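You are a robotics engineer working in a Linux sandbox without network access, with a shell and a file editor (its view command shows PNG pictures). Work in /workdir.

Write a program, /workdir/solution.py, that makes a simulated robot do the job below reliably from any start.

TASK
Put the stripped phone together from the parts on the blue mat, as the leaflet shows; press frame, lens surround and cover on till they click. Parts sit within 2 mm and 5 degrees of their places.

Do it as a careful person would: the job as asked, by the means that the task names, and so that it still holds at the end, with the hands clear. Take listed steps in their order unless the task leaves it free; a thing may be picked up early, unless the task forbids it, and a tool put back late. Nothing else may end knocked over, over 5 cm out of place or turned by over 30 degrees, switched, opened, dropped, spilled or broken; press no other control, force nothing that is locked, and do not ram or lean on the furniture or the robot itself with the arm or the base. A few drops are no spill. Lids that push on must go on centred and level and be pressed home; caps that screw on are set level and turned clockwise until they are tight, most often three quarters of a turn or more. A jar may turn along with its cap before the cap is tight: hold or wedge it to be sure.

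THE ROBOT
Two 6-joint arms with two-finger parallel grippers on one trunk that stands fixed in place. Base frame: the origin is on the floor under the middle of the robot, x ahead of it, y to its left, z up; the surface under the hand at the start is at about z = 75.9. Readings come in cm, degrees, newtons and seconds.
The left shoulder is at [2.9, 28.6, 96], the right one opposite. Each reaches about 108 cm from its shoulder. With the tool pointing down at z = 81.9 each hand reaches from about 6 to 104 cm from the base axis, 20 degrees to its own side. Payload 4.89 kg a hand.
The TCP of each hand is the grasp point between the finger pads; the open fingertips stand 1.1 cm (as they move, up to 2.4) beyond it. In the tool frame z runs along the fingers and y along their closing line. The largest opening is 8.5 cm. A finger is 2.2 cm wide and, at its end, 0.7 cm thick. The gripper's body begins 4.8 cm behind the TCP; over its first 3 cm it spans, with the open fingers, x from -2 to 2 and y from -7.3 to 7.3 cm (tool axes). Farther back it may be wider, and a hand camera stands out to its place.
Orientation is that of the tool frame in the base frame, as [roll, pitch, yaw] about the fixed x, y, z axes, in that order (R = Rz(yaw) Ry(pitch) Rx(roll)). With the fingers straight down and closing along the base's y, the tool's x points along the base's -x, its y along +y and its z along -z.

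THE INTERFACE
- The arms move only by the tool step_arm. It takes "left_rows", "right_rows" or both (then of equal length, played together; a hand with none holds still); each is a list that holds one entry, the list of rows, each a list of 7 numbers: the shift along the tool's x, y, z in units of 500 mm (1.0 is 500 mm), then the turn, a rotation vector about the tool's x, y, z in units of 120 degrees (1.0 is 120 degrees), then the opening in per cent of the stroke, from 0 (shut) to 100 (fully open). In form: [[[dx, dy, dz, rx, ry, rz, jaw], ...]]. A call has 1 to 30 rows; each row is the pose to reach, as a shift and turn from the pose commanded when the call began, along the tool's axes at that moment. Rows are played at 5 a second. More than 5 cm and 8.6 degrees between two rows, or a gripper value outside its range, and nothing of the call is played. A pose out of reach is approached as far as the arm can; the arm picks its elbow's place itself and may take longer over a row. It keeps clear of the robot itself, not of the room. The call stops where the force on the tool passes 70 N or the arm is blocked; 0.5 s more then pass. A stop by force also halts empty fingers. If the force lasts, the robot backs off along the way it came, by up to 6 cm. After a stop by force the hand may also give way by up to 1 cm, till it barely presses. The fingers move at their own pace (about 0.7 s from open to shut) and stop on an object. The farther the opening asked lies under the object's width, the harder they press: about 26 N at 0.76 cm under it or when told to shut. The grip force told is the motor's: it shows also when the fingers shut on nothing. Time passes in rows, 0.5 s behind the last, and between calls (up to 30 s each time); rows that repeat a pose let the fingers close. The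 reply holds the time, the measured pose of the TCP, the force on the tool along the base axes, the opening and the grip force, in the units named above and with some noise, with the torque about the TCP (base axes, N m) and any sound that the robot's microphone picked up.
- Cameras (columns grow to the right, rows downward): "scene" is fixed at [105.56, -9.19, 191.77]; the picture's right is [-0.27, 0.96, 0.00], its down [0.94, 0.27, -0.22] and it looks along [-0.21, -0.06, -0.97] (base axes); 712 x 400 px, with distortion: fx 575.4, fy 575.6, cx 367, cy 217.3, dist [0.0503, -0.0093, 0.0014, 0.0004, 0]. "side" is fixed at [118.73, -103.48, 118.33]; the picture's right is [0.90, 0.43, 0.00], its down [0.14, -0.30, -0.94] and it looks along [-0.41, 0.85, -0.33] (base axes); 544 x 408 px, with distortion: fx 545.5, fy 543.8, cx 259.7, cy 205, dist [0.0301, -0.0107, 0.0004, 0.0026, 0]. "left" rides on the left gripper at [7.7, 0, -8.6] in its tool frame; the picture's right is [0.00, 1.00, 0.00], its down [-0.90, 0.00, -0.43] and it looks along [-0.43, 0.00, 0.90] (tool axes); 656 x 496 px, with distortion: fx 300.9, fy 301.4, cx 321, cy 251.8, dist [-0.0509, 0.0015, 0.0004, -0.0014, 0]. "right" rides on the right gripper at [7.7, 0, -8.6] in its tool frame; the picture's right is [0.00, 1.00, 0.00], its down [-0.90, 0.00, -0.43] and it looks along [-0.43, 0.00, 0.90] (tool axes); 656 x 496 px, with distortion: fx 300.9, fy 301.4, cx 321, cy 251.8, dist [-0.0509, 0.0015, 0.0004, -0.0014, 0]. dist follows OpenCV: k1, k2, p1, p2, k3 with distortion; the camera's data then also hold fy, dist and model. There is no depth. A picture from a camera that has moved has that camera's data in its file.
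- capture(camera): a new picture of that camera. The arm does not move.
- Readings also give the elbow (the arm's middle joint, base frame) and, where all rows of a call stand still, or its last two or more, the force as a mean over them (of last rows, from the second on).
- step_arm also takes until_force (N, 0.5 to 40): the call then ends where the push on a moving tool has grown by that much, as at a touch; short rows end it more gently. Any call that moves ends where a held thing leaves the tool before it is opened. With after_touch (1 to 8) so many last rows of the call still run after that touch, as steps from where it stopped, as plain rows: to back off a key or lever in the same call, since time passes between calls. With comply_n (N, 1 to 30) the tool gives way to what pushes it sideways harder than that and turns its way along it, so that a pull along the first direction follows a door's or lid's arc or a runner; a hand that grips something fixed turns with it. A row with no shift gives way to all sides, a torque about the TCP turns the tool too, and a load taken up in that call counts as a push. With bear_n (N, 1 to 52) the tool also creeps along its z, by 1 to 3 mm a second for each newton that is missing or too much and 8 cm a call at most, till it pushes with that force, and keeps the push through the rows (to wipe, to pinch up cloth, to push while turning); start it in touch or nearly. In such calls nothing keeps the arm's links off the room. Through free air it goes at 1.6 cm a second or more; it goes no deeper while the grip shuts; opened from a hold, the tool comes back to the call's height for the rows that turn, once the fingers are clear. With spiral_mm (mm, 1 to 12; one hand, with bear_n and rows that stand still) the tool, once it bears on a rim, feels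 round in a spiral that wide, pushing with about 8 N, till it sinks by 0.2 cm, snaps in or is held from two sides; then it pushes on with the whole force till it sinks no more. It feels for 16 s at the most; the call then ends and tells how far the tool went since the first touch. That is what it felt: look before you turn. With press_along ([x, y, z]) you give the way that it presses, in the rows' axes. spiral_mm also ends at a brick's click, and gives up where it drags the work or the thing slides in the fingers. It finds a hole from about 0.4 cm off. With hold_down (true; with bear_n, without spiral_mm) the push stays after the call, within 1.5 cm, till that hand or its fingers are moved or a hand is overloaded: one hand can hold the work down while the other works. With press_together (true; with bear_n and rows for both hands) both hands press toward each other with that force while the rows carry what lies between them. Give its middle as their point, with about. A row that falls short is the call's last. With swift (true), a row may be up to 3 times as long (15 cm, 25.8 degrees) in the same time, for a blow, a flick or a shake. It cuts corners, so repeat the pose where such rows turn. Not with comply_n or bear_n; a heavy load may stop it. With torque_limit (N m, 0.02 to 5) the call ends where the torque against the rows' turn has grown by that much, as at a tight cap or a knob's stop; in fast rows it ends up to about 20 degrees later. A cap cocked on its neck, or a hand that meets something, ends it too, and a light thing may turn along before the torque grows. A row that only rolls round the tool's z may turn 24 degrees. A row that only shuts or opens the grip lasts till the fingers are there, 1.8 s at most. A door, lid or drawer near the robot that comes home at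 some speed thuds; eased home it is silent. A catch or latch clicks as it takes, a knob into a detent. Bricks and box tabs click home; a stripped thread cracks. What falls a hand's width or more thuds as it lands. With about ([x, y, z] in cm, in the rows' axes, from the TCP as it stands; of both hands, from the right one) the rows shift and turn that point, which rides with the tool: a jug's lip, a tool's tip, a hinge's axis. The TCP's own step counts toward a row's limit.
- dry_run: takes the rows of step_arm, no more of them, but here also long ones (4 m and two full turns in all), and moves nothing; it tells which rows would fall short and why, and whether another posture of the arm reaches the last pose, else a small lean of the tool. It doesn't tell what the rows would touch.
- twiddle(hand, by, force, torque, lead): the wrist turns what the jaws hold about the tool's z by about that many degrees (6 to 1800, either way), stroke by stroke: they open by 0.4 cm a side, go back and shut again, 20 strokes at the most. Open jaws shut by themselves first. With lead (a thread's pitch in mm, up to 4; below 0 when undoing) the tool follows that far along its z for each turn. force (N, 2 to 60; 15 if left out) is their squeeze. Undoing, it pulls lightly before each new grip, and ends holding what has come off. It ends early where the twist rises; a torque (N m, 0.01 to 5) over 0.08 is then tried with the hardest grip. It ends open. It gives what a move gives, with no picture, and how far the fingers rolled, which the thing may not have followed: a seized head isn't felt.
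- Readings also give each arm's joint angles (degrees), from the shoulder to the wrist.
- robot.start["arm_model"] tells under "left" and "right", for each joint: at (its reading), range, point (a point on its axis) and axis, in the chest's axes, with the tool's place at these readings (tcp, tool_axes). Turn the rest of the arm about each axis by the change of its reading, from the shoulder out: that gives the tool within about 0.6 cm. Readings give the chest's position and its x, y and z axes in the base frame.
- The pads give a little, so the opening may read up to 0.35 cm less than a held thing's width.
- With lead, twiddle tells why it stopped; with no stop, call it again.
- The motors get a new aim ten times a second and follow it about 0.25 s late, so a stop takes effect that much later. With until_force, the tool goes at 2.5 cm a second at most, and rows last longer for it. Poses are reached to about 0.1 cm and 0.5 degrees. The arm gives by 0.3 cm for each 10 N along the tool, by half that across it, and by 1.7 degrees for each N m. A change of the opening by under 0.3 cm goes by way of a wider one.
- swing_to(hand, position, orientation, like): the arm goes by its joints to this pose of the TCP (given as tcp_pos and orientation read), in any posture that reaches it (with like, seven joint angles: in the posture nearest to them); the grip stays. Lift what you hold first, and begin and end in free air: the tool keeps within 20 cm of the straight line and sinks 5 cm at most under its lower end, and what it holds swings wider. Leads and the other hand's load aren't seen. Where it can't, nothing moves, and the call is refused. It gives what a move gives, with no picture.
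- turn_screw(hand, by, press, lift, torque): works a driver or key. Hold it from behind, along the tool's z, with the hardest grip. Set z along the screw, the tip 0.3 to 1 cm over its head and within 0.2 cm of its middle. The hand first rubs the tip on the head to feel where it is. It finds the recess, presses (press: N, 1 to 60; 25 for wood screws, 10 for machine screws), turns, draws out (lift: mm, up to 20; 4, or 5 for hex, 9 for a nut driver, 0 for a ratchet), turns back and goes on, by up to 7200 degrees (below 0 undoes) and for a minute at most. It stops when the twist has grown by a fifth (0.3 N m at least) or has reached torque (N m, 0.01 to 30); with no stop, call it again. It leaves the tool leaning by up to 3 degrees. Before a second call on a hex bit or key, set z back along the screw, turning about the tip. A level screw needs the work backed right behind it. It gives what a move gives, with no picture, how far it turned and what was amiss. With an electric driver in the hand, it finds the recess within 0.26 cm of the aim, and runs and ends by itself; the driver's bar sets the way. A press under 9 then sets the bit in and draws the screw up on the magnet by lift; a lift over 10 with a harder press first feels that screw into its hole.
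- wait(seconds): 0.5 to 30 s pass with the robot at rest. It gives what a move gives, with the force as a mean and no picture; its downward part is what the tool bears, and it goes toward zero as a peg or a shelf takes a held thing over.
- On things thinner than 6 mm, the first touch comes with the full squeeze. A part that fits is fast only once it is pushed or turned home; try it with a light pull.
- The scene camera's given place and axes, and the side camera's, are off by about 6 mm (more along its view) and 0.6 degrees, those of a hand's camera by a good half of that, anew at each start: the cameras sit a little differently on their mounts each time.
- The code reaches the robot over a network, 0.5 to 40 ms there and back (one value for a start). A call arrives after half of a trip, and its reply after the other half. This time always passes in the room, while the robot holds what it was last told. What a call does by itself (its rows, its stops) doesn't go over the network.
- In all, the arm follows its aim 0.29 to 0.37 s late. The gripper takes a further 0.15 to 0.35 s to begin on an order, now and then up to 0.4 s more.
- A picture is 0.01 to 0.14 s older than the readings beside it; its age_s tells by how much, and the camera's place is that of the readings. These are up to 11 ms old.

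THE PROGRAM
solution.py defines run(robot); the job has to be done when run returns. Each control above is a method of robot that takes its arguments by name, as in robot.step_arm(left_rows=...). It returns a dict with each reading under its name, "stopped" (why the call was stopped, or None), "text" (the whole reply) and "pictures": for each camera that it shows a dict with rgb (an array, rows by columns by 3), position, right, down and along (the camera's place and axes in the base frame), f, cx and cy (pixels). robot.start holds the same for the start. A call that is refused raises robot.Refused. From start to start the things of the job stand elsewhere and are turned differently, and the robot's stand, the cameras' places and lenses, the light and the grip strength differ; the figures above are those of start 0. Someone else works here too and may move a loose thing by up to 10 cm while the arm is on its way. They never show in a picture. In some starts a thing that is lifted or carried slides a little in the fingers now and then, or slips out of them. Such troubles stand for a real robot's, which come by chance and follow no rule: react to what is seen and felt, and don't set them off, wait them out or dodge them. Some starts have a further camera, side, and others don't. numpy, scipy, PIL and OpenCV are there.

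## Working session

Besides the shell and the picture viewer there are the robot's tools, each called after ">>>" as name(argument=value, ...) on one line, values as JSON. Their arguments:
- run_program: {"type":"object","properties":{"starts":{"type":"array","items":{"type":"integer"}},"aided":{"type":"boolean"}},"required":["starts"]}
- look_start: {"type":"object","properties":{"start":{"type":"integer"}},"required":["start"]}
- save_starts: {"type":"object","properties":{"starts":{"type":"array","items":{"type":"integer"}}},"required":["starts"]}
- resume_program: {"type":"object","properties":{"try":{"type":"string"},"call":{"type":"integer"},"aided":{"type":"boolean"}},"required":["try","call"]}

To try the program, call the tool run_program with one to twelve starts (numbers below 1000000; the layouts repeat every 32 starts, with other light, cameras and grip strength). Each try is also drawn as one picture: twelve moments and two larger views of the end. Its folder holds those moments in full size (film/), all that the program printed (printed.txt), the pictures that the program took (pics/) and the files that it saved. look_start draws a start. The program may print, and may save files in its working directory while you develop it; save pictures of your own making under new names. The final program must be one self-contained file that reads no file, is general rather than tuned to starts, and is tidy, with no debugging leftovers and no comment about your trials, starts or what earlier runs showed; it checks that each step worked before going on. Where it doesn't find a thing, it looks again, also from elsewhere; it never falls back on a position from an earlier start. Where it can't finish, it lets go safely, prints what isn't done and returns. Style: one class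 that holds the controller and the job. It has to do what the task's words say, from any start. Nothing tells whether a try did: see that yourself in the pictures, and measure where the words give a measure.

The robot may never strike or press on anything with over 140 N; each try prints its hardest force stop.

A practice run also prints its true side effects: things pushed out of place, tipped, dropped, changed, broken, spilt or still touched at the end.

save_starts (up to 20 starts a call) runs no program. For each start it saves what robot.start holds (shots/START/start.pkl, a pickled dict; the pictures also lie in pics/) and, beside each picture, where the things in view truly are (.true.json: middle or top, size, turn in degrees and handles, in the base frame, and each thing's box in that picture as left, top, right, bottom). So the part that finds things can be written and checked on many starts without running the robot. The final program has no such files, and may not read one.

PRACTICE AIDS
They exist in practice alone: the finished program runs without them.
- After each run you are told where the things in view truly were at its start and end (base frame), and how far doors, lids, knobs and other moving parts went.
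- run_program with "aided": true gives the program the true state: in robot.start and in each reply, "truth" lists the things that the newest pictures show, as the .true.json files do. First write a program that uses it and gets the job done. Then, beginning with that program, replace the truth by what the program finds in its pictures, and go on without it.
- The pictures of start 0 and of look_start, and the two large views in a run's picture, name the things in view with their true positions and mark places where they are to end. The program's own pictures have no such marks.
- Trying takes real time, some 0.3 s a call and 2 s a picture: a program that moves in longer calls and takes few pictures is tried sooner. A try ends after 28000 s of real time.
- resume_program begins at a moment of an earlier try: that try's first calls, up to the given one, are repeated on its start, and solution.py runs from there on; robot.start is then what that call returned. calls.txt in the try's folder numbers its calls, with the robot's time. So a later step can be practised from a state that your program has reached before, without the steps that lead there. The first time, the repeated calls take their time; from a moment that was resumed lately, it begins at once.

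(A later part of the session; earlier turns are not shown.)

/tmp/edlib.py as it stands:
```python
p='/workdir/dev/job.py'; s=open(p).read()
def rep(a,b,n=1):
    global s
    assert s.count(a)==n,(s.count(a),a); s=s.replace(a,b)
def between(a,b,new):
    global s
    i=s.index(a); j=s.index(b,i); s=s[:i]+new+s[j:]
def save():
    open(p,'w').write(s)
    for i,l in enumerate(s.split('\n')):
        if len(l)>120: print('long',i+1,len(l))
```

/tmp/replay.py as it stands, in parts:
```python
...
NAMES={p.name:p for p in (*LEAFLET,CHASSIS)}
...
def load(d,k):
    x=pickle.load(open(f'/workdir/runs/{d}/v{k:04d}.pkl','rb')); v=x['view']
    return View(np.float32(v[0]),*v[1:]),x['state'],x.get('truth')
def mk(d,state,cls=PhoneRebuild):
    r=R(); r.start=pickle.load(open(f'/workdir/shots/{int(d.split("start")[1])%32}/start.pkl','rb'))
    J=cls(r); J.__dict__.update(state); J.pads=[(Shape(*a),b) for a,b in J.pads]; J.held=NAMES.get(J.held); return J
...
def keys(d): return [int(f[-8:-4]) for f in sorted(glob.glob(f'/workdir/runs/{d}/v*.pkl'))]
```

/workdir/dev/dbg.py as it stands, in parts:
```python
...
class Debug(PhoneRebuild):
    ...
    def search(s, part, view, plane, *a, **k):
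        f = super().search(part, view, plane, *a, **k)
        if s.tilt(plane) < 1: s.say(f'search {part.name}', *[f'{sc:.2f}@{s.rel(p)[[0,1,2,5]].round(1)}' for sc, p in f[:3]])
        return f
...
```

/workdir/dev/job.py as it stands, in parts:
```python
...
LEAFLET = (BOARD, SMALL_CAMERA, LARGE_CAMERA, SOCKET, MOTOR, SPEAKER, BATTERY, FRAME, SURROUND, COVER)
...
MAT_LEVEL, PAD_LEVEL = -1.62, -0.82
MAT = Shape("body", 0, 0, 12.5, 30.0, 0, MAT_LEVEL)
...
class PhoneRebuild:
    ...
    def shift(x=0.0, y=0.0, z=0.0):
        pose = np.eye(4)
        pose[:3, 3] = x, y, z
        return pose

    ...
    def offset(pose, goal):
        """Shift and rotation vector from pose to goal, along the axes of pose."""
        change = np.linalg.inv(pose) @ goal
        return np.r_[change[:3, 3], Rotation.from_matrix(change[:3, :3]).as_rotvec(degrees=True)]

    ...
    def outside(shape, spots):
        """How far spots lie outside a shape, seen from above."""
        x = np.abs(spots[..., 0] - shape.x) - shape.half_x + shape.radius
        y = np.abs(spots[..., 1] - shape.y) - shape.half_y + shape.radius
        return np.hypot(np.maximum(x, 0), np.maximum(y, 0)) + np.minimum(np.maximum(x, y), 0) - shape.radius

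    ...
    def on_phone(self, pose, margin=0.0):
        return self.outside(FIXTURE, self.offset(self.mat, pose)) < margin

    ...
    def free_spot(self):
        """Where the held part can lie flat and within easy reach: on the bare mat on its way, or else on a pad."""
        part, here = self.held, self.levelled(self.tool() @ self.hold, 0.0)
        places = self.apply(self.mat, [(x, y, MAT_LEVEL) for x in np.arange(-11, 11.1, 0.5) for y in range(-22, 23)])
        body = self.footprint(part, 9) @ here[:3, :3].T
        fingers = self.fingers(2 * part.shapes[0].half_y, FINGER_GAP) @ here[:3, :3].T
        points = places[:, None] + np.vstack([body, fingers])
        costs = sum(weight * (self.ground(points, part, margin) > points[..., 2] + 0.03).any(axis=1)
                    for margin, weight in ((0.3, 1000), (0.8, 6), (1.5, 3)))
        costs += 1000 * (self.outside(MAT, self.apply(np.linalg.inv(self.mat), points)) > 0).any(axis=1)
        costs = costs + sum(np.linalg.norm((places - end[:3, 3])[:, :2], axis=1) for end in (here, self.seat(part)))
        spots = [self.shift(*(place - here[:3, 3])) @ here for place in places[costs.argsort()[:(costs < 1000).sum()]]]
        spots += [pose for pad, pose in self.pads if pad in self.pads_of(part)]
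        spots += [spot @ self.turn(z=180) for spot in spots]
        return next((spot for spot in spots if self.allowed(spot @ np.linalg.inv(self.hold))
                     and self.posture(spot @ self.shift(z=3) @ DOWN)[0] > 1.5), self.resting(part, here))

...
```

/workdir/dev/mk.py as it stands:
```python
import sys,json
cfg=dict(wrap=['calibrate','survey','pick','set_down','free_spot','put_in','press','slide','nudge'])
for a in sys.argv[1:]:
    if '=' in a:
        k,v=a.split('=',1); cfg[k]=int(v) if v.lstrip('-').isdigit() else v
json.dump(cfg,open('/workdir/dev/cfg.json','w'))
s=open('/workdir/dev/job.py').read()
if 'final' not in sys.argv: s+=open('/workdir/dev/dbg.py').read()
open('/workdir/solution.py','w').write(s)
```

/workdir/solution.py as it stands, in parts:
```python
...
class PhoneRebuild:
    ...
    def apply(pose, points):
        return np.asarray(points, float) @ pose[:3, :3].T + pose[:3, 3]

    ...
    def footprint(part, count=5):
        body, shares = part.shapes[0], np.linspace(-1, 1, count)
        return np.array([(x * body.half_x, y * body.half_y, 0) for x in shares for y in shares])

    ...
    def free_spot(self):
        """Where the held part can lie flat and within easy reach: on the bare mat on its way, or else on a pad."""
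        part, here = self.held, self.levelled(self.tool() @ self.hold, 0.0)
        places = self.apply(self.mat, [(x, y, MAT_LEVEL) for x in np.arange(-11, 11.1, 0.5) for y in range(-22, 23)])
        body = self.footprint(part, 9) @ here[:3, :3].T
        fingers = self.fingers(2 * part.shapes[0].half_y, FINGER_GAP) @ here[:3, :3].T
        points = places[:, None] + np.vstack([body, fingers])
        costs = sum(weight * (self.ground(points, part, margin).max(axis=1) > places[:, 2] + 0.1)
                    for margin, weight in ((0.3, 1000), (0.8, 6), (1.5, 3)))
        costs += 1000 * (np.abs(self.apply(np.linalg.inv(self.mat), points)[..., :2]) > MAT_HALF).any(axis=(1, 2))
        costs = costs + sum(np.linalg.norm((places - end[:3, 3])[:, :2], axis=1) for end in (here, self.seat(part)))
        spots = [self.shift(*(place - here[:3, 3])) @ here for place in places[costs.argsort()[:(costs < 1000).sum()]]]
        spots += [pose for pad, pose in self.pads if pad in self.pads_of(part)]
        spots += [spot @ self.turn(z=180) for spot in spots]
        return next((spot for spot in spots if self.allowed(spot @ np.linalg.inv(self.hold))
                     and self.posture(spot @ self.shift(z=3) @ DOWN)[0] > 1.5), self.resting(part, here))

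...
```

```bash
cd /tmp; python3 t_grasp.py 25 2 10 14 19 0 | cut -c1-170
cat > t_sur.py <<'EOF'
from replay import *
OFF={'logic board':(7.8,-13),'large camera':(8.5,-20.8),'small camera':(8.5,-25.8),'socket board':(2.5,-20.8),'loudspeaker':(2.5,-26.3),'vibration motor':(-4.5,-26.3),'battery':(-2.5,-12.5),'inner frame':(0,12.8),'lens surround':(-4.5,-20.8),'cover':(1.8,24.3)}
for d in sys.argv[1:]:
    K=keys(d); L=open(f'/workdir/runs/{d}/log.txt').read().split('\n')
    s0=int(next(re.match(r'\[(\d+)\]',l)[1] for l in L if 'SURVEY' in l)); over=[load(d,k) for k in [k for k in K if k<=s0][-3:]]
    J=mk(d,over[0][1]); out=[]
    for p in LEAFLET:
        f=[(sc,J.offset(J.mat,q)) for (v,_,_),y in zip(over,(17,0,-17)) for sc,q in J.search(p,v,J.mat@J.shift(0,y,PAD_LEVEL),15) if not J.on_phone(q)]
        good=max([sc for sc,o in f if np.hypot(*(o[:2]-OFF[p.name]))<0.8],default=0)
        big=[n for n in OFF if NAMES[n].shapes[0].half_y>p.shapes[0].half_y]
        bad=max([(sc*(1 if J.outside(MAT,o)<0 else 0.6)) for sc,o in f if np.hypot(*(o[:2]-OFF[p.name]))>=0.8 and all(J.outside(NAMES[n].shapes[0],o[:2]-OFF[n])>0 for n in big)],default=0)
        out.append(f'{p.name[:5]} {good:.2f}/{bad:.2f}')
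    print(d[9:].ljust(2),*out)
EOF
python3 t_sur.py $(cd /workdir/runs; ls -d 019_*)
```

```text
start 25 [82.8   3.91 78.14] 0.0
   logic board      [ -0.07   0.     1.73 -38.96   0.   175.73] 6.67 0.0 [   1.75  -25.96 -156.19   97.13] ('spot', array([-10.5 , -12.  ,  -1.62])) 3.25s
   small camera     [ -0.59   1.03   1.99 -56.82  32.8  109.14] 1.63 0.0 [  1.04 -22.62 156.34  85.69] ('spot', array([-8.5 , -8.  , -1.62])) 3.00s
   large camera     [ -1.07   0.     2.1  -76.07   0.   163.14] 1.41 0.0 [   1.18  -33.13 -157.24   87.92] ('spot', array([ -9.5 , -10.  ,  -1.62])) 3.18s
   socket board     [ -0.34   0.     2.32 -38.96   0.   175.73] 2.82 0.0 [   1.48  -32.07 -150.41   97.9 ] ('spot', array([ -9.5 , -10.  ,  -1.62])) 2.98s
   vibration motor  [ -0.37   0.     2.35 -31.26   0.   177.27] 1.24 0.0 [   1.69  -36.82 -144.88   99.63] ('spot', array([ -9.5 , -12.  ,  -1.62])) 2.88s
   loudspeaker      [ -0.79   0.     2.26 -61.56   0.   169.14] 2.04 0.0 [   0.9   -37.09 -149.93   92.56] ('spot', array([ -9.5 , -10.  ,  -1.62])) 2.88s
   battery          [0.   0.   1.89 0.   0.   0.  ] 5.87 0.0 [  2.48 -25.67  25.67 103.42] seat 0.01s
   inner frame      [0.   0.   1.49 0.   0.   0.  ] 7.6 0.0 [ 11.61  -8.68   8.68 103.02] seat 0.01s
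   lens surround    [ -0.39   0.     2.24 -15.69   0.   179.32] 2.6 0.0 [   2.65  -32.42 -147.97  101.93] ('spot', array([ -9.5 , -18.  ,  -1.62])) 2.82s
   cover            [0.   0.   1.34 0.   0.   0.  ] 7.44 0.0 [ 12.69  -0.28   0.28 102.86] seat 0.01s
start 2 [77.8   3.91 78.14] 0.0
   logic board      [ -0.28   0.     1.6  -15.69   0.   179.32] 6.67 0.0 [   1.55  -25.74 -154.6   101.18] ('spot', array([-10.5 , -12.  ,  -1.62])) 3.09s
   small camera     [ -0.94   0.     2.19 -68.88   0.   166.3 ] 1.19 0.0 [   1.13  -37.1  -151.86   90.39] ('spot', array([ 4.  , -9.  , -1.62])) 2.98s
   large camera     [ -0.53   0.     2.35 -46.59   0.   173.87] 1.41 0.0 [   1.98  -32.44 -151.17   96.25] ('spot', array([ 4.  , -9.  , -1.62])) 2.88s
   socket board     [ -0.39   0.     2.23 -15.69   0.   179.32] 2.82 0.0 [   1.1   -31.75 -148.64  101.9 ] ('spot', array([ -9.5 , -10.  ,  -1.62])) 3.08s
   vibration motor  [ -0.4    0.     2.28 -15.69   0.   179.32] 1.24 0.0 [   2.49  -37.18 -143.24  102.04] ('spot', array([ -9.5 , -12.  ,  -1.62])) 2.94s
   loudspeaker      [ -0.43   0.     2.35 -38.96   0.   175.73] 2.04 0.0 [   1.5   -36.82 -145.84   98.11] ('spot', array([ -9.5 , -10.  ,  -1.62])) 3.34s
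   battery          [0.   0.   1.89 0.   0.   0.  ] 5.87 0.0 [  6.58 -27.14  27.14 103.42] seat 0.02s
   inner frame      [0.   0.   1.49 0.   0.   0.  ] 7.6 0.0 [ 16.38  -9.26   9.26 103.01] seat 0.02s
   lens surround    [0.   0.   2.45 0.   0.   0.  ] 2.6 0.0 [  2.87 -32.57  32.57 103.97] seat 0.07s
   cover            [0.   0.   1.34 0.   0.   0.  ] 7.44 0.0 [ 17.65  -0.3    0.3  102.86] seat 0.02s
start 10 [82.8   8.91 78.14] 0.0
   logic board      [ -0.08   0.     1.66 -23.49   0.   178.46] 6.67 0.0 [   1.46  -22.02 -158.66   99.95] ('spot', array([-10.5 , -12.  ,  -1.62])) 3.18s
   small camera     [ -1.07   0.     2.1  -76.07   0.   163.14] 1.19 0.0 [   1.15  -33.15 -157.23   87.92] ('spot', array([ 4.  , -8.  , -1.62])) 2.73s
   large camera     [ -0.53   0.     2.35 -46.59   0.   173.87] 1.41 0.0 [   1.12  -28.05 -155.23   96.1 ] ('spot', array([ 4.  , -8.  , -1.62])) 3.06s
   socket board     [ -0.24   0.     2.28 -23.49   0.   178.46] 2.82 0.0 [   1.7   -28.01 -152.8   100.68] ('spot', array([ -9.5 , -10.  ,  -1.62])) 3.10s
   vibration motor  [ -0.4    0.     2.28 -15.69   0.   179.32] 1.24 0.0 [   2.28  -32.71 -147.69  101.97] ('spot', array([ -9.5 , -12.  ,  -1.62])) 2.71s
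   loudspeaker      [ -0.43   0.     2.35 -38.96   0.   175.73] 2.04 0.0 [   1.18  -32.39 -150.11   97.95] ('spot', array([ -9.5 , -10.  ,  -1.62])) 2.92s
   battery          [0.   0.   1.89 0.   0.   0.  ] 5.87 0.0 [  5.18 -22.7   22.7  103.42] seat 0.01s
   inner frame      [0.   0.   1.49 0.   0.   0.  ] 7.6 0.0 [ 13.02  -5.1    5.1  103.02] seat 0.01s
   lens surround    [0.   0.   2.45 0.   0.   0.  ] 2.6 0.0 [  2.1  -28.16  28.16 103.98] seat 0.05s
   cover            [0.   0.   1.34 0.   0.   0.  ] 7.44 0.0 [ 13.39   3.36  -3.36 102.87] seat 0.01s
start 14 [82.8  13.91 78.14] 0.0
   logic board      [ -0.28   0.     1.6  -15.69   0.   179.32] 6.67 0.0 [   2.37  -18.6  -161.66  101.1 ] ('spot', array([-10.5 , -12.  ,  -1.62])) 3.01s
   small camera     [ -0.53   0.     2.35 -46.59   0.   173.87] 1.19 0.0 [   1.14  -28.05 -155.23   96.09] ('spot', array([ 4.  , -9.  , -1.62])) 3.08s
   large camera     [ -0.36   0.     2.35 -31.26   0.   177.27] 1.41 0.0 [   1.19  -24.06 -157.24   99.26] ('spot', array([ 4.  , -9.  , -1.62])) 2.97s
   socket board     [ -0.39   0.     2.23 -15.69   0.   179.32] 2.82 0.0 [   3.09  -24.58 -155.75  101.8 ] ('spot', array([ -9.5 , -10.  ,  -1.62])) 2.95s
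   vibration motor  [0.   0.   2.42 0.   0.   0.  ] 1.24 0.0 [  1.83 -28.45  28.45 103.94] seat 0.06s
   loudspeaker      [ -0.4    0.     2.32 -23.49   0.   178.46] 2.04 0.0 [   1.55  -28.34 -152.48  100.72] ('spot', array([ -9.5 , -10.  ,  -1.62])) 2.85s
   battery          [0.   0.   1.89 0.   0.   0.  ] 5.87 0.0 [  7.73 -19.55  19.55 103.41] seat 0.02s
   inner frame      [0.   0.   1.49 0.   0.   0.  ] 7.6 0.0 [ 14.19  -1.41   1.41 103.01] seat 0.02s
   lens surround    [0.   0.   2.45 0.   0.   0.  ] 2.6 0.0 [  5.04 -25.24  25.24 103.97] seat 0.06s
   cover            [0.   0.   1.34 0.   0.   0.  ] 7.44 0.0 [ 13.82   7.04  -7.04 102.86] seat 0.02s
start 19 [72.8  18.91 78.14] 0.0
   logic board      [0.   0.   1.73 0.   0.   0.  ] 6.67 0.0 [  9.55 -16.51  16.51 103.25] seat 0.03s
   small camera     [0.   0.   2.42 0.   0.   0.  ] 1.19 0.0 [  2.52 -24.41  24.41 103.95] seat 0.09s
   large camera     [0.   0.   2.42 0.   0.   0.  ] 1.41 0.0 [  5.16 -21.39  21.39 103.95] seat 0.09s
   socket board     [0.   0.   2.37 0.   0.   0.  ] 2.82 0.0 [ 10.33 -22.95  22.95 103.9 ] seat 0.09s
   vibration motor  [0.   0.   2.42 0.   0.   0.  ] 1.24 0.0 [ 12.87 -28.7   28.7  103.95] seat 0.09s
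   loudspeaker      [0.   0.   2.44 0.   0.   0.  ] 2.04 0.0 [  7.23 -26.42  26.42 103.97] seat 0.09s
   battery          [0.   0.   1.89 0.   0.   0.  ] 5.87 0.0 [ 19.   -18.46  18.46 103.42] seat 0.02s
   inner frame      [0.   0.   1.49 0.   0.   0.  ] 7.6 0.0 [ 25.01   2.68  -2.68 103.01] seat 0.02s
   lens surround    [0.   0.   2.45 0.   0.   0.  ] 2.6 0.0 [ 16.19 -25.04  25.04 103.97] seat 0.06s
   cover            [0.   0.   1.34 0.   0.   0.  ] 7.44 0.0 [ 24.    12.27 -12.27 102.86] seat 0.02s
start 0 [77.8   8.91 78.14] 0.0
   logic board      [-0.93  0.    1.73  0.    0.    0.  ] 6.67 0.0 [  1.18 -21.91  21.91 103.25] seat 0.03s
   small camera     [ -0.53   0.     2.35 -46.59   0.   173.87] 1.19 0.0 [   1.98  -32.44 -151.17   96.25] ('spot', array([ 4.  , -9.  , -1.62])) 3.11s
   large camera     [ -0.38   0.     2.33 -23.49   0.   178.46] 1.41 0.0 [   1.01  -27.75 -153.06  100.72] ('spot', array([ 4.  , -9.  , -1.62])) 3.04s
   socket board     [-0.6   0.    2.37  0.    0.    0.  ] 2.82 0.0 [  0.99 -27.73  27.73 103.89] seat 0.09s
   vibration motor  [0.   0.   2.42 0.   0.   0.  ] 1.24 0.0 [  2.54 -32.84  32.84 103.95] seat 0.09s
   loudspeaker      [ -0.4    0.     2.32 -23.49   0.   178.46] 2.04 0.0 [   2.3   -32.72 -148.17  100.81] ('spot', array([ -9.5 , -10.  ,  -1.62])) 3.21s
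   battery          [0.   0.   1.89 0.   0.   0.  ] 5.87 0.0 [  9.45 -24.04  24.04 103.41] seat 0.02s
   inner frame      [0.   0.   1.49 0.   0.   0.  ] 7.6 0.0 [ 17.91  -5.43   5.43 103.01] seat 0.02s
   lens surround    [0.   0.   2.45 0.   0.   0.  ] 2.6 0.0 [  6.1  -29.74  29.74 103.97] seat 0.06s
   cover            [0.   0.   1.34 0.   0.   0.  ] 7.44 0.0 [ 18.42   3.61  -3.61 102.86] seat 0.02s
0  logic 0.63/0.20 small 0.56/0.00 large 0.84/0.53 socke 0.57/0.25 vibra 0.83/0.20 louds 0.70/0.00 batte 0.70/0.24 inner 0.76/0.40 lens  0.77/0.00 cover 0.74/0.40
10 logic 0.65/0.20 small 0.63/0.00 large 0.80/0.52 socke 0.59/0.25 vibra 0.60/0.21 louds 0.69/0.27 batte 0.70/0.28 inner 0.78/0.42 lens  0.71/0.00 cover 0.74/0.37
13 logic 0.68/0.22 small 0.61/0.33 large 0.81/0.51 socke 0.52/0.25 vibra 0.79/0.40 louds 0.76/0.25 batte 0.73/0.25 inner 0.76/0.40 lens  0.82/0.00 cover 0.75/0.37
14 logic 0.63/0.19 small 0.53/0.00 large 0.68/0.49 socke 0.52/0.23 vibra 0.80/0.20 louds 0.59/0.17 batte 0.71/0.26 inner 0.74/0.41 lens  0.74/0.00 cover 0.76/0.39
19 logic 0.64/0.20 small 0.58/0.37 large 0.77/0.52 socke 0.48/0.24 vibra 0.85/0.23 louds 0.62/0.24 batte 0.71/0.24 inner 0.73/0.41 lens  0.82/0.20 cover 0.74/0.37
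2  logic 0.69/0.20 small 0.66/0.00 large 0.82/0.54 socke 0.49/0.20 vibra 0.65/0.44 louds 0.77/0.25 batte 0.74/0.24 inner 0.71/0.41 lens  0.65/0.08 cover 0.79/0.40
25 logic 0.68/0.20 small 0.64/0.00 large 0.77/0.52 socke 0.57/0.25 vibra 0.69/0.45 louds 0.77/0.27 batte 0.71/0.26 inner 0.77/0.41 lens  0.47/0.08 cover 0.76/0.36
3  logic 0.64/0.22 small 0.60/0.00 large 0.80/0.51 socke 0.50/0.25 vibra 0.84/0.46 louds 0.70/0.16 batte 0.72/0.23 inner 0.76/0.42 lens  0.85/0.00 cover 0.78/0.41
7  logic 0.64/0.21 small 0.65/0.36 large 0.87/0.54 socke 0.52/0.24 vibra 0.87/0.33 louds 0.76/0.00 batte 0.72/0.26 inner 0.76/0.43 lens  0.89/0.00 cover 0.76/0.39
9  logic 0.64/0.21 small 0.54/0.00 large 0.80/0.52 socke 0.56/0.25 vibra 0.87/0.19 louds 0.65/0.00 batte 0.71/0.26 inner 0.76/0.41 lens  0.77/0.00 cover 0.77/0.40
```

```bash
cd /tmp; cat > ed7.py <<'EOF'
exec(open('/tmp/edlib.py').read())
rep("body = self.footprint(part, 9) @ here[:3, :3].T","body = self.footprint(part, 3 + int(1.5 * part.shapes[0].half_y)) @ here[:3, :3].T")
rep("self.apply(np.linalg.inv(self.mat), points)) > 0).any(axis=1)","self.apply(np.linalg.inv(self.mat), points)) > -0.4).any(axis=1)")
save()
EOF
python3 ed7.py; python3 t_grasp.py 25 22 | grep spot | cut -c1-20,95-170; cd /workdir; python3 dev/mk.py; python3 -c "
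import ast;ast.parse(open('solution.py').read())"; rm -rf runs/00* runs/01[0-7]*
```

```text
   logic board      .19   97.13] ('spot', array([-10.  , -11.  ,  -1.62])) 2.47s
   small camera       85.69] ('spot', array([-8.5 , -8.  , -1.62])) 1.09s
   large camera     .24   87.92] ('spot', array([ -9.5 , -10.  ,  -1.62])) 1.18s
   socket board     .41   97.9 ] ('spot', array([ -9.5 , -10.  ,  -1.62])) 1.15s
   vibration motor  .88   99.63] ('spot', array([ -9.5 , -12.  ,  -1.62])) 0.98s
   loudspeaker      .93   92.56] ('spot', array([ -9.5 , -10.  ,  -1.62])) 1.18s
   lens surround    97  101.93] ('spot', array([ -9.5 , -18.  ,  -1.62])) 1.14s
   logic board      .67   99.94] ('spot', array([-10.  , -11.  ,  -1.62])) 2.20s
   small camera     .23   87.92] ('spot', array([ 4.  , -8.  , -1.62])) 0.99s
   large camera     .23   96.09] ('spot', array([ 4.  , -8.  , -1.62])) 1.18s
   socket board     .81  100.67] ('spot', array([ -9.5 , -10.  ,  -1.62])) 1.35s
   vibration motor  .69  101.97] ('spot', array([ -9.5 , -12.  ,  -1.62])) 0.98s
   loudspeaker      .11   97.94] ('spot', array([ -9.5 , -10.  ,  -1.62])) 1.05s
```

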